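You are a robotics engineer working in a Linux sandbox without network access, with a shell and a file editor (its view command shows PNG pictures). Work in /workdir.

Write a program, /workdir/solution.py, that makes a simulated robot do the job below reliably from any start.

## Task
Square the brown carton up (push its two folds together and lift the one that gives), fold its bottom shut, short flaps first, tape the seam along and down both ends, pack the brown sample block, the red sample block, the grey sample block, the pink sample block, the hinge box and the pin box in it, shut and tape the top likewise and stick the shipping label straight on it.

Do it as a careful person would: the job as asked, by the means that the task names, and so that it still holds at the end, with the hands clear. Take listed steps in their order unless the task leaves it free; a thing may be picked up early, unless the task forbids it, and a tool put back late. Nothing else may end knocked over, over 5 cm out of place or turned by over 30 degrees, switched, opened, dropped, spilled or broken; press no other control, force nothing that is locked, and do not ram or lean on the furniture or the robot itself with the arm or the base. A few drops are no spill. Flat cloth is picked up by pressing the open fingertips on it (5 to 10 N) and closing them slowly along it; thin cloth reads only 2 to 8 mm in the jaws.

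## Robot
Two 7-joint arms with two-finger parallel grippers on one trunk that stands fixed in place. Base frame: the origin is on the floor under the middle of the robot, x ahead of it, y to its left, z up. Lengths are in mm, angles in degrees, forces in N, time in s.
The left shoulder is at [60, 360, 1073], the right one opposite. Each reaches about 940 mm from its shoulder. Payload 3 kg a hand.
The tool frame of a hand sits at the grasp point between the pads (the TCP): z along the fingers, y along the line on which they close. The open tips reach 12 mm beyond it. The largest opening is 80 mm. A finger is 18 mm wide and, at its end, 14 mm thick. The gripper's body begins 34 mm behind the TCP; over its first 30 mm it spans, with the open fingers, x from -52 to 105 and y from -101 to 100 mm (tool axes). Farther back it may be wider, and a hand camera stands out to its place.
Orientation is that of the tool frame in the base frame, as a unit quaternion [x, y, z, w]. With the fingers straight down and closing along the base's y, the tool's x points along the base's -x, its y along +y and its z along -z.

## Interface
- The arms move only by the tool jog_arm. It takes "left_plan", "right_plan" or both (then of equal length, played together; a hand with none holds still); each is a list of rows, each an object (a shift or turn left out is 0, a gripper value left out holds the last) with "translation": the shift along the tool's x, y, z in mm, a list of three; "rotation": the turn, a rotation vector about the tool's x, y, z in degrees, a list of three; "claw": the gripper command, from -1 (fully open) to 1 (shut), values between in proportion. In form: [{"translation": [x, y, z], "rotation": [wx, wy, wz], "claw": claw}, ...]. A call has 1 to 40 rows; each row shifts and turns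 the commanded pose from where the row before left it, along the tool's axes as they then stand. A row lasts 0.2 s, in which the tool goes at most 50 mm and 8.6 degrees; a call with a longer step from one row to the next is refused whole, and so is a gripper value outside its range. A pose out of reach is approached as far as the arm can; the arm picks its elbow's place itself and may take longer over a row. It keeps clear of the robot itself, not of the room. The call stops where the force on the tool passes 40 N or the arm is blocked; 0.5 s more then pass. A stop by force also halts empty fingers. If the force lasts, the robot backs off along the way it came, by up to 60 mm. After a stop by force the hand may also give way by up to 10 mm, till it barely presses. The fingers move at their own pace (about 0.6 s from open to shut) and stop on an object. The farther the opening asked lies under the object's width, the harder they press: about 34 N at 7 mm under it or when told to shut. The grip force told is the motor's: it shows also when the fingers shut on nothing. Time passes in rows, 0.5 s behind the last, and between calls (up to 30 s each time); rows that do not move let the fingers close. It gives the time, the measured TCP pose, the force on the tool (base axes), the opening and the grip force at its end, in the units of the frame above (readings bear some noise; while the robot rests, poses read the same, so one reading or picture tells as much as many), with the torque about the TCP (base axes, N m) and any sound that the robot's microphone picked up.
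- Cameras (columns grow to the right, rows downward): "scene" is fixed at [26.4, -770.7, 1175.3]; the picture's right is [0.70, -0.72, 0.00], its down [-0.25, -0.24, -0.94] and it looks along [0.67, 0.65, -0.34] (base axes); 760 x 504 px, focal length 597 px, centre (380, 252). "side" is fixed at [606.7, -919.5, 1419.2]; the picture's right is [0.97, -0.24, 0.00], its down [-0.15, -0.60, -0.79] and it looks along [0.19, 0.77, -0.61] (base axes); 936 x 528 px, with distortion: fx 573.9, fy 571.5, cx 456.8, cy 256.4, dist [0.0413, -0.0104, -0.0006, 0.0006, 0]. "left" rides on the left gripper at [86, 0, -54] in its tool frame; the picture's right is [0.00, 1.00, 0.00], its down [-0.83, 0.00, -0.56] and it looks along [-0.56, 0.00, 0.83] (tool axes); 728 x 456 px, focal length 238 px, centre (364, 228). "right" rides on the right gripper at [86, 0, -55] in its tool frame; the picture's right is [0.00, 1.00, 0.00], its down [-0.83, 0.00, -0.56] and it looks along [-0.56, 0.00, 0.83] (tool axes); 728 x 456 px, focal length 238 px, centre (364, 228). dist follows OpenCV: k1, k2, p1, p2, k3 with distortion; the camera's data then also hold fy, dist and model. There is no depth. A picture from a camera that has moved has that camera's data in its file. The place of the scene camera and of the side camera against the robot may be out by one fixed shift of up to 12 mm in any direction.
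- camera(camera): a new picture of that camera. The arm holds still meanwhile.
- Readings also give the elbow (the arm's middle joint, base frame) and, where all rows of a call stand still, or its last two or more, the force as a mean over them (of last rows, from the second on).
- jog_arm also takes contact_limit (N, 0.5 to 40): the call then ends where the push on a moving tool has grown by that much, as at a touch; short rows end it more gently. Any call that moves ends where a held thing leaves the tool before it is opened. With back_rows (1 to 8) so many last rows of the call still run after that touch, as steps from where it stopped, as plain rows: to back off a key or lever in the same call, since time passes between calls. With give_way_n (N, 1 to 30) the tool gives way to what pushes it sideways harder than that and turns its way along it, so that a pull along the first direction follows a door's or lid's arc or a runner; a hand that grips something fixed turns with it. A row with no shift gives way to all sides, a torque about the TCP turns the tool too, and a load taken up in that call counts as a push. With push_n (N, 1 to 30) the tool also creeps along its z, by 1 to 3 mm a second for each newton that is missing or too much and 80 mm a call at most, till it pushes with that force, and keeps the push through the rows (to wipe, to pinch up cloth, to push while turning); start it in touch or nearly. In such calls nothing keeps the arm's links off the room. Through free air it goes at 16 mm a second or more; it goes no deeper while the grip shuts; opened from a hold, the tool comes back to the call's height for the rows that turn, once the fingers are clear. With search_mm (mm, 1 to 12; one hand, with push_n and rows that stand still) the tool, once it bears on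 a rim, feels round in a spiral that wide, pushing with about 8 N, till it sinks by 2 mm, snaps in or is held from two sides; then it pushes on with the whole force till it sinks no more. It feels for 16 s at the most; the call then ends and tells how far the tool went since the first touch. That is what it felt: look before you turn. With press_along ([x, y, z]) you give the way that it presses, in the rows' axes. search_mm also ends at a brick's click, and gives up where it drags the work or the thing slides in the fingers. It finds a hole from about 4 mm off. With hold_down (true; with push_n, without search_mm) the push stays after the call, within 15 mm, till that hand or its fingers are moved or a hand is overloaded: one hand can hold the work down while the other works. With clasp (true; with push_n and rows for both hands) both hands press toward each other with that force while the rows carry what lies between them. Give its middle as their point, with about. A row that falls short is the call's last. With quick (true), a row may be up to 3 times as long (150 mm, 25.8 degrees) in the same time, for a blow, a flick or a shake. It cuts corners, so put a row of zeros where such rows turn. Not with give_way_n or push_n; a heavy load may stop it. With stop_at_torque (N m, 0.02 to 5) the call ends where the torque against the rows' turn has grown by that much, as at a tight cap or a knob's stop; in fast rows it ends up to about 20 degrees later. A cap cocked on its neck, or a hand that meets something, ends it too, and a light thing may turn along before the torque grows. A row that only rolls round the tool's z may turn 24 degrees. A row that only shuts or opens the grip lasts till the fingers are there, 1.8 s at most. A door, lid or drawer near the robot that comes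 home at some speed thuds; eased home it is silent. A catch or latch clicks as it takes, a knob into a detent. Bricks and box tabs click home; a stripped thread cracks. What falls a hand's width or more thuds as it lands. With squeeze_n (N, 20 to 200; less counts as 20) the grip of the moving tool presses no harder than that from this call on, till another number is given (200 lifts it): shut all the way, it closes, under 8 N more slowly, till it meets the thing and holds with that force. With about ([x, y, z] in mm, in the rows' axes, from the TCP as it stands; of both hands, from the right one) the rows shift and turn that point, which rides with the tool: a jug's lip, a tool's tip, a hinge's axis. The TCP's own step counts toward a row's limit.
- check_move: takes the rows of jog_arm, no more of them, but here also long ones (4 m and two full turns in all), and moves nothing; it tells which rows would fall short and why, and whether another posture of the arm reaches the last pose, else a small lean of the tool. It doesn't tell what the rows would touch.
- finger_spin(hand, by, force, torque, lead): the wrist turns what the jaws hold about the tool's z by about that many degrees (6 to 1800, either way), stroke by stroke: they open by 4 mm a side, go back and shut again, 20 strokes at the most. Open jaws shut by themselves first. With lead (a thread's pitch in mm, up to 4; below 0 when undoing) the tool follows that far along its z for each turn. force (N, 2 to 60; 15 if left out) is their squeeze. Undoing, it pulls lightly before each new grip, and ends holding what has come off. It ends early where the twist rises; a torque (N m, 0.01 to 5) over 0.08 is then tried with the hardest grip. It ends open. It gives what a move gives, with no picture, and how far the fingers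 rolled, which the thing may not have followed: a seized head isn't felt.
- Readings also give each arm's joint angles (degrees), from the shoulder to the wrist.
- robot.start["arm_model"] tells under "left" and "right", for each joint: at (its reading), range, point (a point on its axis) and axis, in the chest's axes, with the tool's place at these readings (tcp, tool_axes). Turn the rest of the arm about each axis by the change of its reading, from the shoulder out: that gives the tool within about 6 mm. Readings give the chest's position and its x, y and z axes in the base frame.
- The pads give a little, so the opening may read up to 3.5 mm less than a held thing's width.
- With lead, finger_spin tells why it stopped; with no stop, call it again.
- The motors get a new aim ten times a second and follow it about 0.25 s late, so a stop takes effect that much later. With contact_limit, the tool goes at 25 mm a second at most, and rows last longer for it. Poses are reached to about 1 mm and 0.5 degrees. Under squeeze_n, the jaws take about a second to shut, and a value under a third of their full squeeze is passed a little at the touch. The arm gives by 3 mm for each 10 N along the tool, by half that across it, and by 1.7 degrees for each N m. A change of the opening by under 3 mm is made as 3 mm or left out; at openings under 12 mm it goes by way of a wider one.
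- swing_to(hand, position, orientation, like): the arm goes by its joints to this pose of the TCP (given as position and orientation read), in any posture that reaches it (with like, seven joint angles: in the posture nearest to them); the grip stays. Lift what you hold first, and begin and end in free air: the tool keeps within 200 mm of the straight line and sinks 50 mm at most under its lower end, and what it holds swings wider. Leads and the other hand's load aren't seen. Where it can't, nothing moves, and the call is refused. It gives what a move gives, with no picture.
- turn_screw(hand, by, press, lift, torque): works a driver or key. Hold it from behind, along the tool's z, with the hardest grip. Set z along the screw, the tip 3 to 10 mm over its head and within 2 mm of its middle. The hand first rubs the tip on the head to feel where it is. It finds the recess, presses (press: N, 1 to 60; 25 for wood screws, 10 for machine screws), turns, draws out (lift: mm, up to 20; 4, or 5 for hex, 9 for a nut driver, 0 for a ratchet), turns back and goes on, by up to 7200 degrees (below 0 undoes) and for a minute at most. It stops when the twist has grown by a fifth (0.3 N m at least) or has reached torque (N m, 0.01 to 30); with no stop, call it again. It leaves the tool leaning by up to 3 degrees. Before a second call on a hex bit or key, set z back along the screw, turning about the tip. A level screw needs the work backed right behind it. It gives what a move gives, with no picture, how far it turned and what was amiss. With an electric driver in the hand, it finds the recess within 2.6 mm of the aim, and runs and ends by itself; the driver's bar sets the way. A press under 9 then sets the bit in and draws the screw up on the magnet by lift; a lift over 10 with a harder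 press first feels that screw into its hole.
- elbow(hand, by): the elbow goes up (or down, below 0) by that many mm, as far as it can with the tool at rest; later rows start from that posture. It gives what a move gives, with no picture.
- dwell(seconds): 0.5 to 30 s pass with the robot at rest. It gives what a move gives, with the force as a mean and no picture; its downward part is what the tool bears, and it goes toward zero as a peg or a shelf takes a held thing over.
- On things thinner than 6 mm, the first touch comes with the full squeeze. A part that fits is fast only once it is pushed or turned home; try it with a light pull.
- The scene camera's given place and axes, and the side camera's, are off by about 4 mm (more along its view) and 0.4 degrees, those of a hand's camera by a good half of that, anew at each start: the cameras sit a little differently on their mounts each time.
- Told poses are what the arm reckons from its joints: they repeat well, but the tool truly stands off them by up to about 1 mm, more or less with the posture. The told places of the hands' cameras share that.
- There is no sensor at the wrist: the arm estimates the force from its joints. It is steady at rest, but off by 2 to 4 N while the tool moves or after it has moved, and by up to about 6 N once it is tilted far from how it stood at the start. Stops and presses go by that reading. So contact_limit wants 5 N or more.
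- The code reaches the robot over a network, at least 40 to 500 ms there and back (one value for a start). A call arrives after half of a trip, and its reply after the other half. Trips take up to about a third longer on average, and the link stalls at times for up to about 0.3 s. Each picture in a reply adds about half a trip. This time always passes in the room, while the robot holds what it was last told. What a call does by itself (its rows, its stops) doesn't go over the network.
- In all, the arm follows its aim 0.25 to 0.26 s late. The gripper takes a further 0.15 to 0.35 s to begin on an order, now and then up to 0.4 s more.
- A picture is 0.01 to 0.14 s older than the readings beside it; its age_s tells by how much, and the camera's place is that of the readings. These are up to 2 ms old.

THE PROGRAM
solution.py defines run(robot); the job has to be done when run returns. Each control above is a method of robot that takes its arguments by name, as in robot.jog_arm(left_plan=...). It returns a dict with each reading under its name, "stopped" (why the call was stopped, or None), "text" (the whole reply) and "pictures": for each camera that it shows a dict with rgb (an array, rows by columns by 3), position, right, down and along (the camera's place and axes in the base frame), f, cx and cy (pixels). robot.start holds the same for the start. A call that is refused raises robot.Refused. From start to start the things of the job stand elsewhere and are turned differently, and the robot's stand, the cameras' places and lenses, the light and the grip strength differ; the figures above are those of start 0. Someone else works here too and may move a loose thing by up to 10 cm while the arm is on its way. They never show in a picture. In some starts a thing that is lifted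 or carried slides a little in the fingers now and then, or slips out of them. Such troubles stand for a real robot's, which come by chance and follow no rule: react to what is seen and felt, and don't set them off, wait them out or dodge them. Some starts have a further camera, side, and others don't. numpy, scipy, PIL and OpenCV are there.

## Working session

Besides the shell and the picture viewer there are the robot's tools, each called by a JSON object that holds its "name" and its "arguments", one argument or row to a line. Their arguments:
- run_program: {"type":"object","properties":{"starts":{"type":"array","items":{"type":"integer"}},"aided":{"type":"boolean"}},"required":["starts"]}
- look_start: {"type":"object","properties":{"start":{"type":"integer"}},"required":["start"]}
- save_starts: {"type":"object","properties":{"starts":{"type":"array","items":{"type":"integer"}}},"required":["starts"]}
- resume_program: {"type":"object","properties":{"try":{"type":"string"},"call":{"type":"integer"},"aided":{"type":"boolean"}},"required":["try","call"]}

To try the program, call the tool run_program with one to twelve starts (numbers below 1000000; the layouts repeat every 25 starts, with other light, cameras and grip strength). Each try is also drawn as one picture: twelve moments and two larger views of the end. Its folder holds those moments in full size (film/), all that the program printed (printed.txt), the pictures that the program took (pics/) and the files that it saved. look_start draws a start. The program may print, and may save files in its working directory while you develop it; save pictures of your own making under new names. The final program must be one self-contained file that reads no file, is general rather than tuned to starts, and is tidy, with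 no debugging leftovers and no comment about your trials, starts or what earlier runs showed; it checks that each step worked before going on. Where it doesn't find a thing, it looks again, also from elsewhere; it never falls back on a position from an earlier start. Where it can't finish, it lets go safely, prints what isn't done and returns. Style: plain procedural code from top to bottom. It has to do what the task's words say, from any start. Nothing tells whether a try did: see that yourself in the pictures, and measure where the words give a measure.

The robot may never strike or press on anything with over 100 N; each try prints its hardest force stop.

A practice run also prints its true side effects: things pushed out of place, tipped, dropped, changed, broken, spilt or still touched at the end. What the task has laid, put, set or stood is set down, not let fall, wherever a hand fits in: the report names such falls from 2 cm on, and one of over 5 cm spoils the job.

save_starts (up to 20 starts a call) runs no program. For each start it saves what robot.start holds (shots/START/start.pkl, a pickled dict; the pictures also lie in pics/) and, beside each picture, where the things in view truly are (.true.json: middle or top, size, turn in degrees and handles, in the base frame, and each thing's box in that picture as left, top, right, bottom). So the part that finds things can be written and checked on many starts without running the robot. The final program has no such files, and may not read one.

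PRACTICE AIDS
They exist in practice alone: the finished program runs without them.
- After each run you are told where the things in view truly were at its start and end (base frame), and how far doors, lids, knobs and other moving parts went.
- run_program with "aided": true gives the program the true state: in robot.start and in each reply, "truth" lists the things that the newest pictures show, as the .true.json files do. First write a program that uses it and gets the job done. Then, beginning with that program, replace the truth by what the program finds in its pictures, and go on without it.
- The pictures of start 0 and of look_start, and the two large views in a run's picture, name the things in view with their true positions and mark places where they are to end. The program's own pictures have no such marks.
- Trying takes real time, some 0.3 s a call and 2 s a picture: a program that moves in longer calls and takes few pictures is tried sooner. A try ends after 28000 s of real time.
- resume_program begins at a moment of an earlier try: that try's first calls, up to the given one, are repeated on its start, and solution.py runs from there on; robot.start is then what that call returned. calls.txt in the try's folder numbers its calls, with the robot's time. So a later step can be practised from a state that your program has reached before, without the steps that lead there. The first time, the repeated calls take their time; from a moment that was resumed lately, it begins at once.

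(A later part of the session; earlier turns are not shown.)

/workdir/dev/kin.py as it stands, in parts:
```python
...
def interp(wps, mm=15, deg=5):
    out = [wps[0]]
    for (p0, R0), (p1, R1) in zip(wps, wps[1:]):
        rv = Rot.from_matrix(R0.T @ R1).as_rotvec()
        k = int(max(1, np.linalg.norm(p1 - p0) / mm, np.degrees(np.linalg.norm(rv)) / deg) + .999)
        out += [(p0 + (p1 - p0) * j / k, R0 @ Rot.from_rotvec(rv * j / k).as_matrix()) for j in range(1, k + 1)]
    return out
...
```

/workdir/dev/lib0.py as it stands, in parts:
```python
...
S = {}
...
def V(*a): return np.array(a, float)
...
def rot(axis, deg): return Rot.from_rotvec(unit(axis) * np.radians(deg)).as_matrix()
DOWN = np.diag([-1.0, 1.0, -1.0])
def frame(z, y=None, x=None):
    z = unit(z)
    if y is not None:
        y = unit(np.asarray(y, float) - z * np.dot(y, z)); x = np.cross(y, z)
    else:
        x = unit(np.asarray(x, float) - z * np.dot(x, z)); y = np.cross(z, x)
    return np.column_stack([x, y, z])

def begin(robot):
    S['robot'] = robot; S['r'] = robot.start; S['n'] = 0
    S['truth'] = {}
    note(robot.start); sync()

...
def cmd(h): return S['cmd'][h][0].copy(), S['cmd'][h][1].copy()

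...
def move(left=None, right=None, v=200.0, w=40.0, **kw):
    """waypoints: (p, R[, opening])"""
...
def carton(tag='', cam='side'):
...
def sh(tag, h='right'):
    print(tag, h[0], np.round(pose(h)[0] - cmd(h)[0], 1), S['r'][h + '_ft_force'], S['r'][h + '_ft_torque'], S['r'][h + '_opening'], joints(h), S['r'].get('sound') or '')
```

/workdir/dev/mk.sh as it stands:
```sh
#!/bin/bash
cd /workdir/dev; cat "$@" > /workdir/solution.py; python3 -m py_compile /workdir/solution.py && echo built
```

```bash
cd /workdir
cat > dev/geo.py <<'E'
import numpy as np
from lib0 import V, rot, X, Y, Z
def parts(op):
    o = op / 2
    return {'body': ((-32, -101, -104), (32, 101, -34)), 'block': ((-52, -22, -94), (-32, 22, -34)), 'cam': ((67, -18, -73), (105, 18, -35)), 'stick': ((32, -6, -98), (72, 6, -60)),
            'wrist': ((-46, -46, -260), (46, 46, -104)), 'f+': ((-9, o, -12), (9, o + 14, 12)), 'f-': ((-9, -o - 14, -12), (9, -o, 12)),
            's+': ((-10, o + 3, -34), (10, o + 26, -12)), 's-': ((-10, -o - 26, -34), (10, -o - 3, -12))}
def panel(o, a, b, step=4):
    na, nb = int(np.linalg.norm(a) / step) + 2, int(np.linalg.norm(b) / step) + 2
    return (o + np.linspace(0, 1, na)[:, None, None] * a + np.linspace(0, 1, nb)[None, :, None] * b).reshape(-1, 3)
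def box(L=0, R=0, N=0, F=0):
    """box frame: origin at rim centre, long axis y; flap angles (0 upright, 90 shut)"""
    s, c = lambda d: np.sin(np.radians(d)), lambda d: np.cos(np.radians(d))
    return {'L': panel(V(-79, 120, -4), 158 * X, 86 * V(0, -s(L), c(L))), 'R': panel(V(-79, -120, -4), 158 * X, 86 * V(0, s(R), c(R))),
            'N': panel(V(-85, -120, 0), 240 * Y, 86 * V(s(N), 0, c(N))), 'F': panel(V(85, -120, 0), 240 * Y, 86 * V(-s(F), 0, c(F))),
            'walls': np.vstack([panel(V(x, -120, -101), 240 * Y, 101 * Z) for x in (-85, 85)] + [panel(V(-85, y, -101), 170 * X, 97 * Z) for y in (-120, 120)]),
            'floor': panel(V(-85, -120, -97), 170 * X, 240 * Y, 8)}
def clear(p, R, op, pans, below=12):
    out = {}
    for pn, P in pans.items():
        Q = (P - p) @ R
        for hn, (lo, hi) in parts(op).items():
            d = np.maximum(np.array(lo) - Q, Q - np.array(hi))
            sd = (np.linalg.norm(np.maximum(d, 0), axis=1) + np.minimum(d.max(1), 0)).min() - 1.75
            if sd < below: out[hn + ':' + pn] = int(round(sd))
    return out
E
cd dev; cat > t2.py <<'E'
from lib0 import *
from geo import *
for yaw in (0,25,35):
  for al in (30,45):
    print('yaw',yaw,'lean',al)
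    for ph,r in ((0,65),(45,55),(90,45),(115,42),(135,42)):
        a=np.radians(ph)
        R=rot(Z,yaw)@rot(X,al)@DOWN
        d=V(0,np.sin(a),np.cos(a)); n=V(0,-np.cos(a),np.sin(a))
        tip=V(10,-120,-4)+r*d+2*n
        corners=np.array([[x,y,12] for x in(-9,9) for y in(-14,14)])@R.T
        p=tip-R@V(0,0,12)-n*((corners-R@V(0,0,12))@n).min()
        print('  ',ph,clear(p,R,0,box(R=ph),6))
E
python t2.py
```

```text
yaw 0 lean 30
   0 {'f+:R': 1}
   45 {'f+:R': 1, 'f-:R': 4, 'cam:N': -12}
   90 {'f-:R': 1, 'cam:N': -12}
   115 {'f-:R': 1, 's-:R': 4, 'cam:N': -12}
   135 {'f-:R': 0, 's-:R': -4, 'cam:N': -12, 's-:walls': -2}
yaw 0 lean 45
   0 {'f+:R': 0}
   45 {'f+:R': 0, 'f-:R': 0, 'cam:N': -12}
   90 {'f-:R': 0, 'cam:N': -12}
   115 {'f-:R': 1, 's-:R': -2, 'cam:N': -12, 's-:walls': 1}
   135 {'body:R': 2, 'block:R': 2, 'cam:R': 3, 'f-:R': 0, 's-:R': -10, 'cam:N': -12, 'body:walls': 2, 'block:walls': 2, 'cam:walls': 0, 's-:walls': -8}
yaw 25 lean 30
   0 {'f+:R': 1}
   45 {'f+:R': 1, 'f-:R': 3, 'block:F': 4}
   90 {'f-:R': 0, 'cam:N': 6, 'block:F': -3}
   115 {'f-:R': 0, 's-:R': 5, 'block:F': -3, 'wrist:F': 2}
   135 {'body:R': -1, 'f-:R': 1, 's-:R': -2, 'block:F': -3, 'wrist:F': 2, 'body:walls': -1, 's-:walls': 0}
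yaw 25 lean 45
   0 {'f+:R': 1}
   45 {'f+:R': 1, 'f-:R': 1, 'block:F': -1}
   90 {'f-:R': 0, 'block:F': -5}
   115 {'body:R': -3, 'f-:R': 1, 's-:R': -1, 'block:F': -5, 'wrist:F': 1, 'body:walls': -3, 's-:walls': 2}
   135 {'body:R': -8, 'f-:R': 1, 's-:R': -8, 'block:F': -4, 'wrist:F': 2, 'body:walls': -9, 'block:walls': 4, 's-:walls': -5}
yaw 35 lean 30
   0 {'f+:R': 1}
   45 {'f+:R': 1, 'f-:R': 3, 'block:F': 1}
   90 {'f-:R': 0, 'body:F': 2, 'block:F': -7, 'wrist:F': 4}
   115 {'body:R': 3, 'f-:R': 1, 's-:R': 6, 'body:F': 2, 'block:F': -6, 'wrist:F': -7, 'body:walls': 2}
   135 {'body:R': -5, 'f-:R': 1, 's-:R': -1, 'body:F': 4, 'block:F': -6, 'wrist:F': -10, 'body:walls': -6, 's-:walls': 2}
yaw 35 lean 45
   0 {'f+:R': 0}
   45 {'f+:R': 2, 'f-:R': 1, 'block:F': -9}
   90 {'body:R': -1, 'f-:R': 0, 'body:F': 2, 'block:F': -11, 'wrist:F': 3, 'body:walls': -1}
   115 {'body:R': -9, 'f-:R': 1, 's-:R': -1, 'body:F': 2, 'block:F': -11, 'wrist:F': -8, 'body:walls': -8, 's-:walls': 4}
   135 {'body:R': -14, 'f-:R': 0, 's-:R': -6, 'body:F': 3, 'block:F': -11, 'wrist:F': -11, 'body:walls': -13, 'block:walls': 1, 's-:walls': -3}
```

```bash
cd /workdir && tail -2 runs/023_start2/calls.txt; cat > dev/e6.py <<'E'

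def shorts(c, ph, r, back=0):
    out = {}
    a = np.radians(ph)
    for h, s in (('right', 1), ('left', -1)):
        R = rot(Z, 25 * s) @ rot(X, 30 * s) @ DOWN
        d = V(0, s * np.sin(a), np.cos(a)); n = V(0, -s * np.cos(a), np.sin(a))
        tip = c + V(4, -120 * s, -4) + r * d + (2 + back) * n
        corners = np.array([[x, y, 0] for x in (-9, 9) for y in (-14, 14)]) @ R.T
        out[h] = (tip - 12 * R[:, 2] - n * (corners @ n).min(), R, 0)
    return out

def both(ks, **kw): return move(left=[k['left'] for k in ks], right=[k['right'] for k in ks], **kw)

def run(robot):
    begin(robot)
    c = V(640, -240, 927)
    move(left=(cmd('left')[0] + 60 * Z, None), right=(cmd('right')[0] + 60 * Z, None))
    k = shorts(c, 0, 130, 30); both([k]); both([shorts(c, 0, 65, 15)])
    rad = lambda ph: np.interp(ph, [0, 45, 90, 115], [65, 58, 48, 42])
    cur = 0
    for peak in (30, 60, 90, 115, 135):
        for ph in np.arange(cur, peak + 1, 15):
            both([shorts(c, ph, rad(ph))], v=50)
        both([shorts(c, peak, rad(peak))], v=50)
        sh(peak, 'left'); sh(peak); carton(peak, 'left')
        cur = max(0, peak - 70)
        both([shorts(c, ph, rad(ph)) for ph in np.linspace(peak, cur, 6)] + [shorts(c, cur, rad(cur), 5)], v=80)
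        carton('set', 'left'); print(S['r']['left_ft_force'], S['r']['right_ft_force'])
    both([shorts(c, 30, 130, 20)]); carton('end', 'left'); carton('end', 'scene')
E
sh dev/mk.sh lib0.py e6.py
```

```text
61 102.9 s camera
62 103.8 s jog_arm
built
```

{"name": "resume_program", "arguments": {
  "try": "023_start2",
  "call": 62,
  "aided": true
}}

```text
start 2: the program ran to its end; ended at 155 s after 55 calls; force stops 0; side effects: none; picture: runs/024_start2/film.png
truly, at the start (base frame, mm): brown carton middle [735.0, -205.0, 742.0], turned -90.0 degrees; sample block middle [592.0, 147.0, 751.0], turned 164.0 degrees; brown carton inside top [690.0, -205.0, 828.0], turned -90.0 degrees; sample block middle [670.0, -5.0, 751.0], turned -103.0 degrees; sample block middle [708.0, 196.0, 751.0], turned 53.0 degrees; sample block middle [654.0, 75.0, 751.0], turned 2.0 degrees; hinge box middle [773.0, 30.0, 756.0], turned -86.0 degrees; pin box middle [847.0, 160.0, 756.0], turned 83.0 degrees; shipping label middle [865.0, 25.0, 815.0], turned -90.0 degrees; brown carton back bottom flap middle [641.0, -375.0, 752.0], turned to 0.0 degrees (shut 90.0, open 0.0); brown carton right bottom flap middle [645.0, -410.0, 745.0], turned to -0.0 degrees (shut 90.0, open 0.0); brown carton back wall middle [735.0, -375.0, 752.0], turned to 178.0 degrees (shut 90.0, open 0.0); brown carton front bottom flap middle [641.0, -205.0, 742.0], turned to 0.0 degrees (shut 90.0, open 0.0); brown carton left bottom flap middle [645.0, -170.0, 749.0], turned to 0.0 degrees (shut 90.0, open 0.0); brown carton right wall middle [735.0, -410.0, 745.0], turned to 2.0 degrees (shut 90.0, open 0.0); brown carton left wall middle [735.0, -170.0, 749.0],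 turned to 2.0 degrees (shut 90.0, open 0.0)
truly, at the end (base frame, mm): brown carton middle [553.0, -232.0, 876.0], turned -93.0 degrees; sample block middle [592.0, 147.0, 751.0], turned 164.0 degrees; brown carton inside top [639.0, -236.0, 921.0], turned -93.0 degrees; sample block middle [670.0, -5.0, 751.0], turned -103.0 degrees; sample block middle [708.0, 196.0, 751.0], turned 53.0 degrees; sample block middle [654.0, 75.0, 751.0], turned 2.0 degrees; hinge box middle [773.0, 30.0, 756.0], turned -86.0 degrees; pin box middle [847.0, 160.0, 756.0], turned 83.0 degrees; shipping label middle [865.0, 25.0, 815.0], turned -90.0 degrees; brown carton left bottom flap middle [642.0, -158.0, 939.0], turned to 68.8 degrees (shut 90.0, open 0.0); brown carton right bottom flap middle [636.0, -321.0, 938.0], turned to 70.1 degrees (shut 90.0, open 0.0); brown carton back bottom flap middle [727.0, -248.0, 970.0], turned to -1.4 degrees (shut 90.0, open 0.0); brown carton front bottom flap middle [552.0, -232.0, 970.0], turned to -1.5 degrees (shut 90.0, open 0.0); brown carton right wall middle [633.0, -361.0, 876.0], turned to 87.8 degrees (shut 90.0, open 0.0); brown carton left wall middle [646.0, -118.0, 876.0], turned to 87.8 degrees (shut 90.0, open 0.0); brown carton back wall middle [726.0, -247.0, 876.0], turned to 92.2 degrees (shut 90.0, open 0.0)
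truly, parts that move: brown carton back bottom flap turns from 90 (shut) to 0 (open) degrees: 0 at the start, -2.8 to 0 on the way, -1.4 at the end; brown carton right bottom flap turns from 90 (shut) to 0 (open) degrees: -0 at the start, -0 to 129.1 on the way, 70.1 at the end; brown carton back wall turns from 90 (shut) to 0 (open) degrees: 178 at the start, 45 to 178 on the way, 92.2 at the end; brown carton front bottom flap turns from 90 (shut) to 0 (open) degrees: 0 at the start, -2.2 to 0 on the way, -1.5 at the end; brown carton left bottom flap turns from 90 (shut) to 0 (open) degrees: 0 at the start, 0 to 127 on the way, 68.8 at the end; brown carton right wall turns from 90 (shut) to 0 (open) degrees: 2 at the start, 2 to 135 on the way, 87.8 at the end; brown carton left wall turns from 90 (shut) to 0 (open) degrees: 2 at the start, 2 to 135 on the way, 87.8 at the end; brown carton left top flap turns from 90 (shut) to 0 (open) degrees: -0 at the start, -0 to -0 on the way, -0 at the end
30 l [-0.   2.1 -0.7] [-1.7, 3.7, 1.0] [0.12, -0.08, -0.02] 0.0 [25, 43, 13, 71, 23, 64, -1] 
30 r [ 0.6 -2.5 -0.2] [0.4, -4.7, -1.4] [0.19, 0.1, -0.17] 0.0 [2, 21, -10, 103, 29, 77, -44] 
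<30> c=[554.0, -231.0, 877.0] yaw=-91.0 tilt=90 bbf=-1 bw=95 fbf=-0 lbf=29 lw=85 rbf=30 rw=85
<set> c=[553.0, -232.0, 876.0] yaw=-90.0 tilt=90 bbf=-1 bw=95 fbf=-0 lbf=12 lw=85 rbf=13 rw=85
[-1.4, -0.3, 1.4] [0.9, 0.7, -1.6]
60 l [-0.3  0.5  2.5] [-2.4, 1.4, 5.5] [0.0, -0.31, 0.1] 0.0 [27, 48, 13, 66, 22, 62, 1] 
60 r [ 0.7 -0.9  2.7] [1.7, -2.7, 4.7] [0.05, 0.1, -0.17] 0.0 [6, 22, -11, 104, 31, 73, -44] 
<60> c=[554.0, -231.0, 876.0] yaw=-92.0 tilt=90 bbf=-2 bw=94 fbf=-1 lbf=58 lw=86 rbf=59 rw=86
<set> c=[553.0, -232.0, 876.0] yaw=-91.0 tilt=90 bbf=-2 bw=94 fbf=-1 lbf=29 lw=86 rbf=29 rw=86
[-0.7, 0.4, 1.4] [-0.2, 1.1, -1.9]
90 l [-0.6 -2.   5.9] [0.8, -4.1, 10.4] [-0.15, -0.32, -0.01] 0.0 [27, 50, 14, 66, 22, 60, 0] 
90 r [0.3 2.4 5. ] [-2.9, 5.0, 11.8] [0.21, 0.07, -0.17] 0.0 [5, 23, -9, 105, 32, 71, -45] 
<90> c=[553.0, -232.0, 876.0] yaw=-93.0 tilt=90 bbf=-3 bw=92 fbf=-2 lbf=80 lw=88 rbf=82 rw=88
<set> c=[552.0, -232.0, 876.0] yaw=-92.0 tilt=90 bbf=-1 bw=93 fbf=-2 lbf=42 lw=87 rbf=43 rw=87
[-2.2, -0.8, 1.1] [-0.5, -0.5, -0.4]
115 l [-2.2 -2.6  1.5] [-0.9, -7.3, 6.6] [0.13, -0.09, 0.04] 0.0 [28, 50, 13, 68, 24, 59, -1] 
115 r [-0.9  3.   0.9] [0.5, 6.7, 2.8] [0.23, 0.15, -0.09] 0.0 [4, 25, -8, 106, 32, 69, -46] 
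<115> c=[552.0, -232.0, 876.0] yaw=-93.0 tilt=90 bbf=-1 bw=92 fbf=-2 lbf=106 lw=88 rbf=109 rw=88
<set> c=[553.0, -232.0, 876.0] yaw=-93.0 tilt=90 bbf=-1 bw=92 fbf=-2 lbf=55 lw=88 rbf=57 rw=88
[-1.1, -1.4, 0.9] [0.5, 0.4, -1.6]
135 l [-0.2  0.9  3.3] [-2.1, -0.1, 8.2] [0.02, -0.22, -0.04] 0.0 [27, 51, 13, 68, 23, 58, -2] 
135 r [-0.3 -0.9  2.7] [-1.0, -0.5, 6.6] [-0.04, 0.23, -0.03] 0.0 [5, 26, -10, 106, 33, 68, -47] 
<135> c=[553.0, -232.0, 876.0] yaw=-93.0 tilt=90 bbf=-1 bw=92 fbf=-2 lbf=127 lw=88 rbf=129 rw=88
<set> c=[553.0, -232.0, 876.0] yaw=-93.0 tilt=90 bbf=-1 bw=92 fbf=-2 lbf=69 lw=88 rbf=70 rw=88
[-1.3, -0.7, 0.8] [-1.4, 0.9, -1.0]
<end> c=[553.0, -232.0, 876.0] yaw=-93.0 tilt=90 bbf=-1 bw=92 fbf=-2 lbf=69 lw=88 rbf=70 rw=88
<end> c=[553.0, -232.0, 876.0] yaw=-93.0 tilt=90 bbf=-1 bw=92 fbf=-2 lbf=69 lw=88 rbf=70 rw=88
```

```bash
cd /workdir
tail -1 runs/024_start2/calls.txt; cat > dev/e7.py <<'E'

def both(ks, **kw): return move(left=[k['left'] for k in ks], right=[k['right'] for k in ks], **kw)
B = rot(Z, -3)
def longs(ph, out=0, op=0, r=68):
    k = {}
    for h, s, hinge in (('left', 1, V(553, -232, 927)), ('right', -1, V(726, -247, 927))):
        T = B @ rot(Y, s * ph)
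        k[h] = (hinge + T @ V(0, s * (110 + out), r), T @ frame(-s * Y, x=Z), op)
    return k

def run(robot):
    begin(robot)
    k = longs(0, 60, 30)
    move(left=(cmd('left')[0] + V(0, 80, 40), None, 30), right=(cmd('right')[0] + V(0, -80, 40), None, 30))
    move(left=(k['left'][0] + 60 * Z, k['left'][1]), right=(k['right'][0] + 60 * Z, k['right'][1]))
    both([k, longs(0, 0, 30)], v=80); sh('at', 'left'); sh('at')
    both([longs(0)]); both([longs(0)])
    for ph in (10, 20, 30, 45, 60, 70):
        both([longs(ph - 5), longs(ph)], v=40, w=20); sh(ph, 'left'); sh(ph); carton(ph, 'scene')
    both([longs(55), longs(40), longs(40, 0, 30), longs(40, 0, 30), longs(40, 0, 30)], v=40, w=20); both([longs(40, 60, 30)], v=60); carton('set', 'scene'); carton('set', 'right')
E
sh dev/mk.sh lib0.py e7.py
```

```text
117 155.3 s camera
built
```

{"name": "resume_program", "arguments": {
  "try": "024_start2",
  "call": 117,
  "aided": true
}}

```text
start 2: the program ran to its end; ended at 177 s after 21 calls; force stops 4, the hardest at 45 N; side effects: none; picture: runs/025_start2/film.png
truly, at the start (base frame, mm): brown carton middle [735.0, -205.0, 742.0], turned -90.0 degrees; sample block middle [592.0, 147.0, 751.0], turned 164.0 degrees; brown carton inside top [690.0, -205.0, 828.0], turned -90.0 degrees; sample block middle [670.0, -5.0, 751.0], turned -103.0 degrees; sample block middle [708.0, 196.0, 751.0], turned 53.0 degrees; sample block middle [654.0, 75.0, 751.0], turned 2.0 degrees; hinge box middle [773.0, 30.0, 756.0], turned -86.0 degrees; pin box middle [847.0, 160.0, 756.0], turned 83.0 degrees; shipping label middle [865.0, 25.0, 815.0], turned -90.0 degrees; brown carton back bottom flap middle [641.0, -375.0, 752.0], turned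 to 0.0 degrees (shut 90.0, open 0.0); brown carton right bottom flap middle [645.0, -410.0, 745.0], turned to -0.0 degrees (shut 90.0, open 0.0); brown carton back wall middle [735.0, -375.0, 752.0], turned to 178.0 degrees (shut 90.0, open 0.0); brown carton front bottom flap middle [641.0, -205.0, 742.0], turned to 0.0 degrees (shut 90.0, open 0.0); brown carton left bottom flap middle [645.0, -170.0, 749.0], turned to 0.0 degrees (shut 90.0, open 0.0); brown carton right wall middle [735.0, -410.0, 745.0], turned to 2.0 degrees (shut 90.0, open 0.0); brown carton left wall middle [735.0, -170.0, 749.0], turned to 2.0 degrees (shut 90.0, open 0.0)
truly, at the end (base frame, mm): brown carton middle [559.0, -216.0, 876.0], turned -112.0 degrees; sample block middle [592.0, 147.0, 751.0], turned 164.0 degrees; brown carton inside top [640.0, -248.0, 921.0], turned -112.0 degrees; sample block middle [670.0, -5.0, 751.0], turned -103.0 degrees; sample block middle [708.0, 196.0, 751.0], turned 53.0 degrees; sample block middle [654.0, 75.0, 751.0], turned 2.0 degrees; hinge box middle [773.0, 30.0, 756.0], turned -86.0 degrees; pin box middle [847.0, 160.0, 756.0], turned 83.0 degrees; shipping label middle [865.0, 25.0, 815.0], turned -90.0 degrees; brown carton right bottom flap middle [610.0, -324.0, 938.0], turned to 70.0 degrees (shut 90.0, open 0.0); brown carton left bottom flap middle [670.0, -173.0, 939.0], turned to 68.8 degrees (shut 90.0, open 0.0); brown carton right wall middle [594.0, -362.0, 876.0], turned to 89.5 degrees (shut 90.0, open 0.0); brown carton back bottom flap middle [720.0, -281.0, 970.0], turned to 0.6 degrees (shut 90.0, open 0.0); brown carton left wall middle [685.0, -135.0, 876.0], turned to 89.5 degrees (shut 90.0, open 0.0); brown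 carton front bottom flap middle [560.0, -216.0, 970.0], turned to 1.4 degrees (shut 90.0, open 0.0); brown carton back wall middle [720.0, -281.0, 876.0], turned to 90.5 degrees (shut 90.0, open 0.0)
truly, parts that move: brown carton back bottom flap turns from 90 (shut) to 0 (open) degrees: 0 at the start, -2.8 to 7.2 on the way, 0.6 at the end; brown carton right bottom flap turns from 90 (shut) to 0 (open) degrees: -0 at the start, -0 to 129.1 on the way, 70 at the end; brown carton back wall turns from 90 (shut) to 0 (open) degrees: 178 at the start, 90 to 178 on the way, 90.5 at the end; brown carton front bottom flap turns from 90 (shut) to 0 (open) degrees: 0 at the start, -2.2 to 7.2 on the way, 1.4 at the end; brown carton left bottom flap turns from 90 (shut) to 0 (open) degrees: 0 at the start, 0 to 127 on the way, 68.8 at the end; brown carton right wall turns from 90 (shut) to 0 (open) degrees: 2 at the start, 2 to 89.9 on the way, 89.5 at the end; brown carton left wall turns from 90 (shut) to 0 (open) degrees: 2 at the start, 2 to 89.9 on the way, 89.5 at the end
-1.3  0.6] [-6.0, -1.9, 5.8] [0.31, -0.47, -0.17] 3.9 [10, 33, 24, 108, 104, 64, 44] 
10 r [1.  0.2 0.5] [1.9, 2.6, 1.0] [0.25, 0.96, -0.79] 3.6 [-12, 41, -9, 92, 84, 105, 37] 
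<10> c=[553.0, -233.0, 876.0] yaw=-95.0 tilt=90 bbf=7 bw=90 fbf=7 lbf=69 lw=90 rbf=70 rw=90
20 l [-3.9  1.6  3. ] [-17.6, 9.9, 13.1] [0.25, -0.67, -0.48] 6.9 [9, 34, 24, 106, 101, 64, 55] 
20 r [ 4.  -7.3  3. ] [11.8, -9.7, 2.7] [0.62, 1.22, -1.42] 7.2 [-13, 40, -9, 94, 84, 104, 26] 
<20> c=[554.0, -229.0, 876.0] yaw=-99.0 tilt=90 bbf=7 bw=90 fbf=7 lbf=69 lw=90 rbf=70 rw=90
30 l [-4.2  4.8  6.9] [-25.2, 18.8, 22.0] [0.04, -0.72, -0.76] 11.1 [9, 36, 24, 104, 100, 65, 65] 
30 r [  5.7 -14.1   6.8] [21.0, -17.8, 12.0] [0.44, 1.4, -1.28] 11.7 [-14, 39, -9, 97, 83, 104, 15] 
<30> c=[555.0, -224.0, 876.0] yaw=-103.0 tilt=90 bbf=7 bw=90 fbf=7 lbf=70 lw=90 rbf=70 rw=90
  TEXT stops so far: 1, the hardest at 41 N
  STOPPED stopped in row 2 (left hand): the force on the tool passed its limit at 41 N (the readings are 
45 l [0. 0. 0.] [-7.7, -1.3, 3.9] [-0.11, -0.54, -0.61] 11.1 [8, 37, 24, 104, 98, 66, 67] 
45 r [0. 0. 0.] [3.1, 0.8, -1.7] [0.58, 1.14, -1.27] 11.4 [-14, 38, -9, 98, 84, 104, 15] 
<45> c=[556.0, -225.0, 877.0] yaw=-103.0 tilt=90 bbf=7 bw=90 fbf=7 lbf=70 lw=90 rbf=70 rw=90
  TEXT stops so far: 2, the hardest at 45 N
  STOPPED stopped in row 5 (left hand): the force on the tool passed its limit at 45 N (the readings are 
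60 l [0. 0. 0.] [-7.9, -1.3, 4.5] [-0.08, -0.78, -0.56] 15.6 [8, 38, 24, 102, 97, 67, 76] 
60 r [0. 0. 0.] [2.8, 1.5, -2.7] [0.72, 1.05, -1.1] 15.9 [-15, 38, -8, 100, 84, 103, 4] 
<60> c=[557.0, -224.0, 877.0] yaw=-106.0 tilt=90 bbf=7 bw=90 fbf=7 lbf=70 lw=90 rbf=70 rw=90
  TEXT stops so far: 3, the hardest at 45 N
  STOPPED stopped in row 4 (left hand): the force on the tool passed its limit at 43 N (the readings are 
70 l [0. 0. 0.] [-8.1, 0.1, 2.9] [-0.25, -0.76, -0.73] 18.6 [8, 40, 24, 100, 95, 68, 83] 
70 r [0. 0. 0.] [2.4, 1.9, -2.8] [0.83, 1.27, -1.33] 19.2 [-15, 37, -8, 101, 85, 102, -3] 
<70> c=[558.0, -224.0, 877.0] yaw=-107.0 tilt=90 bbf=7 bw=90 fbf=7 lbf=70 lw=90 rbf=70 rw=90
  TEXT stops so far: 4, the hardest at 45 N
  STOPPED stopped in row 4 (left hand): the force on the tool passed its limit at 45 N (the readings are 
  TEXT stops so far: 4, the hardest at 45 N
<set> c=[559.0, -216.0, 876.0] yaw=-112.0 tilt=90 bbf=1 bw=90 fbf=1 lbf=69 lw=90 rbf=70 rw=90
<set> c=[559.0, -216.0, 876.0] yaw=-112.0 tilt=90 bbf=1 bw=90 fbf=1 lbf=69 lw=90 rbf=70 rw=90
```

```bash
cd /workdir
cat > dev/e8.py <<'E'

def run(robot):
    begin(robot)
    B = rot(Z, -3); R = B @ DOWN; w = V(633, -361, 927)
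    at = lambda op, z: (w + B @ V(25, -3 + op / 2, z), R, op)
    move(left=(V(560, 150, 1080), DOWN), right=at(64, 110))
    move(right=at(64, 20), v=80); sh('over'); carton('over', 'scene')
    move(right=at(64, -26), v=40); sh('down'); carton('down', 'right')
    for op in (50, 38, 28, 20, 14):
        move(right=[at(op, -26)] * 2, v=30); sh(op); print(S['r']['right_grip_force']); carton(op, 'right')
    move(right=[at(30, -26), at(50, -26), at(64, -26)], v=30); move(right=at(64, 60), v=60); carton('set', 'right')
E
sh dev/mk.sh lib0.py e8.py
```

```text
built
```

{"name": "resume_program", "arguments": {
  "try": "024_start2",
  "call": 117,
  "aided": true
}}

```text
start 2: the program ran to its end; ended at 175 s after 18 calls; force stops 7, the hardest at 52 N; side effects: none; picture: runs/026_start2/film.png
truly, at the start (base frame, mm): brown carton middle [735.0, -205.0, 742.0], turned -90.0 degrees; sample block middle [592.0, 147.0, 751.0], turned 164.0 degrees; brown carton inside top [690.0, -205.0, 828.0], turned -90.0 degrees; sample block middle [670.0, -5.0, 751.0], turned -103.0 degrees; sample block middle [708.0, 196.0, 751.0], turned 53.0 degrees; sample block middle [654.0, 75.0, 751.0], turned 2.0 degrees; hinge box middle [773.0, 30.0, 756.0], turned -86.0 degrees; pin box middle [847.0, 160.0, 756.0], turned 83.0 degrees; shipping label middle [865.0, 25.0, 815.0], turned -90.0 degrees; brown carton back bottom flap middle [641.0, -375.0, 752.0], turned to 0.0 degrees (shut 90.0, open 0.0); brown carton right bottom flap middle [645.0, -410.0, 745.0], turned to -0.0 degrees (shut 90.0, open 0.0); brown carton back wall middle [735.0, -375.0, 752.0], turned to 178.0 degrees (shut 90.0, open 0.0); brown carton front bottom flap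 middle [641.0, -205.0, 742.0], turned to 0.0 degrees (shut 90.0, open 0.0); brown carton left bottom flap middle [645.0, -170.0, 749.0], turned to 0.0 degrees (shut 90.0, open 0.0); brown carton right wall middle [735.0, -410.0, 745.0], turned to 2.0 degrees (shut 90.0, open 0.0); brown carton left wall middle [735.0, -170.0, 749.0], turned to 2.0 degrees (shut 90.0, open 0.0)
truly, at the end (base frame, mm): brown carton middle [552.0, -235.0, 876.0], turned -90.0 degrees; sample block middle [592.0, 147.0, 751.0], turned 164.0 degrees; brown carton inside top [639.0, -235.0, 921.0], turned -90.0 degrees; sample block middle [670.0, -5.0, 751.0], turned -103.0 degrees; sample block middle [708.0, 196.0, 751.0], turned 53.0 degrees; sample block middle [654.0, 75.0, 751.0], turned 2.0 degrees; hinge box middle [773.0, 30.0, 756.0], turned -86.0 degrees; pin box middle [847.0, 160.0, 756.0], turned 83.0 degrees; shipping label middle [865.0, 25.0, 815.0], turned -90.0 degrees; brown carton right bottom flap middle [640.0, -320.0, 938.0], turned to 70.1 degrees (shut 90.0, open 0.0); brown carton right wall middle [638.0, -360.0, 876.0], turned to 87.9 degrees (shut 90.0, open 0.0); brown carton back bottom flap middle [727.0, -242.0, 970.0], turned to -1.4 degrees (shut 90.0, open 0.0); brown carton front bottom flap middle [551.0, -235.0, 970.0], turned to -1.4 degrees (shut 90.0, open 0.0); brown carton back wall middle [726.0, -242.0, 876.0], turned to 92.1 degrees (shut 90.0, open 0.0); brown carton left bottom flap middle [638.0, -157.0, 939.0], turned to 68.2 degrees (shut 90.0, open 0.0); brown carton right top flap middle [638.0, -360.0, 787.0], turned to 0.3 degrees (shut 90.0, open 0.0)
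truly, parts that move: brown carton back bottom flap turns from 90 (shut) to 0 (open) degrees: 0 at the start, -1.4 to 0 on the way, -1.4 at the end; brown carton right bottom flap turns from 90 (shut) to 0 (open) degrees: -0 at the start, -0 to 97.2 on the way, 70.1 at the end; brown carton back wall turns from 90 (shut) to 0 (open) degrees: 178 at the start, 91.9 to 178 on the way, 92.1 at the end; brown carton front bottom flap turns from 90 (shut) to 0 (open) degrees: 0 at the start, -1.5 to 0 on the way, -1.4 at the end; brown carton left bottom flap turns from 90 (shut) to 0 (open) degrees: 0 at the start, 0 to 68.8 on the way, 68.2 at the end; brown carton right wall turns from 90 (shut) to 0 (open) degrees: 2 at the start, 2 to 88.1 on the way, 87.9 at the end; brown carton left wall turns from 90 (shut) to 0 (open) degrees: 2 at the start, 2 to 87.8 on the way, 87.8 at the end; brown carton right top flap turns from 90 (shut) to 0 (open) degrees: 0.4 at the start, 0.3 to 0.4 on the way, 0.3 at the end
over r [ 0.4 -0.7 -0.8] [-0.7, 0.4, 0.9] [0.02, 0.07, -0.04] 63.6 [15, 18, -13, 115, 5, 48, 2] 
<over> c=[553.0, -233.0, 876.0] yaw=-93.0 tilt=90 bbf=-1 bw=92 fbf=-2 lbf=69 rbf=84 rtf=0 rw=88
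  TEXT stops so far: 1, the hardest at 50 N
  STOPPED stopped in row 6 (right hand): the force on the tool passed its limit at 50 N (the readings are
down r [0. 0. 0.] [0.1, -0.1, 4.9] [-0.08, 0.11, -0.06] 63.6 [16, 19, -13, 115, 3, 45, 4] 
<down> c=[556.0, -235.0, 876.0] yaw=-93.0 tilt=90 bbf=-1 bw=92 fbf=-2 lbf=69 rbf=93 rtf=0 rw=88
  TEXT stops so far: 2, the hardest at 50 N
  STOPPED stopped in row 5 (right hand): the force on the tool passed its limit at 48 N (the readings are
50 r [0. 0. 0.] [-0.4, -0.2, 4.2] [-0.03, 0.09, -0.14] 50.1 [15, 19, -13, 115, 4, 45, 4] 
0.3
<50> c=[556.0, -233.0, 876.0] yaw=-92.0 tilt=90 bbf=-1 bw=92 fbf=-2 lbf=68 rbf=94 rtf=0 rw=88
  TEXT stops so far: 3, the hardest at 50 N
  STOPPED stopped in row 6 (right hand): the force on the tool passed its limit at 49 N (the readings are
38 r [0. 0. 0.] [0.2, -0.3, 6.5] [-0.04, 0.08, 0.0] 38.4 [14, 19, -13, 115, 4, 45, 3] 
1.0
<38> c=[555.0, -235.0, 876.0] yaw=-91.0 tilt=90 bbf=-1 bw=92 fbf=-1 lbf=68 rbf=94 rtf=0 rw=88
  TEXT stops so far: 4, the hardest at 52 N
  STOPPED stopped in row 6 (right hand): the force on the tool passed its limit at 52 N (the readings are
28 r [0. 0. 0.] [-0.3, 0.1, 7.3] [0.06, 0.15, -0.11] 28.5 [13, 19, -13, 115, 4, 45, 2] 
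1.2
<28> c=[554.0, -236.0, 876.0] yaw=-91.0 tilt=90 bbf=-1 bw=92 fbf=-1 lbf=68 rbf=95 rtf=0 rw=88
  TEXT stops so far: 5, the hardest at 52 N
  STOPPED stopped in row 6 (right hand): the force on the tool passed its limit at 49 N (the readings are
20 r [0. 0. 0.] [1.2, 0.8, 7.2] [-0.05, 0.21, -0.01] 19.8 [13, 19, -13, 115, 4, 45, 1] 
1.7
<20> c=[554.0, -235.0, 877.0] yaw=-90.0 tilt=90 bbf=-1 btf=-0 bw=92 fbf=-1 rbf=96 rtf=0 rw=88
  TEXT stops so far: 6, the hardest at 52 N
  STOPPED stopped in row 3 (right hand): the force on the tool passed its limit at 40 N (the readings are
14 r [0. 0. 0.] [-0.3, -2.1, 5.4] [0.1, 0.06, -0.2] 15.0 [13, 20, -13, 114, 4, 45, 1] 
3.8
<14> c=[555.0, -233.0, 876.0] yaw=-90.0 tilt=90 bbf=-1 btf=0 bw=92 fbf=-1 rbf=97 rtf=0 rw=88
  TEXT stops so far: 7, the hardest at 52 N
  STOPPED stopped in row 6 (right hand): the force on the tool passed its limit at 48 N (the readings are
  TEXT stops so far: 7, the hardest at 52 N
<set> c=[552.0, -235.0, 876.0] yaw=-90.0 tilt=90 bbf=-1 bw=92 fbf=-1 lbf=68 rbf=70 rtf=0 rw=88
```

```bash
cd /workdir; ls; ls dev
```

```text
__pycache__
dev
pics
runs
shots
solution.py
start0
tmp
cam.py
e1.py
e2.py
e3.py
e4.py
e5.py
e6.py
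e7.py
e8.py
geo.py
kin.py
lay.py
lib0.py
mk.sh
mont.py
t1.py
t2.py
```

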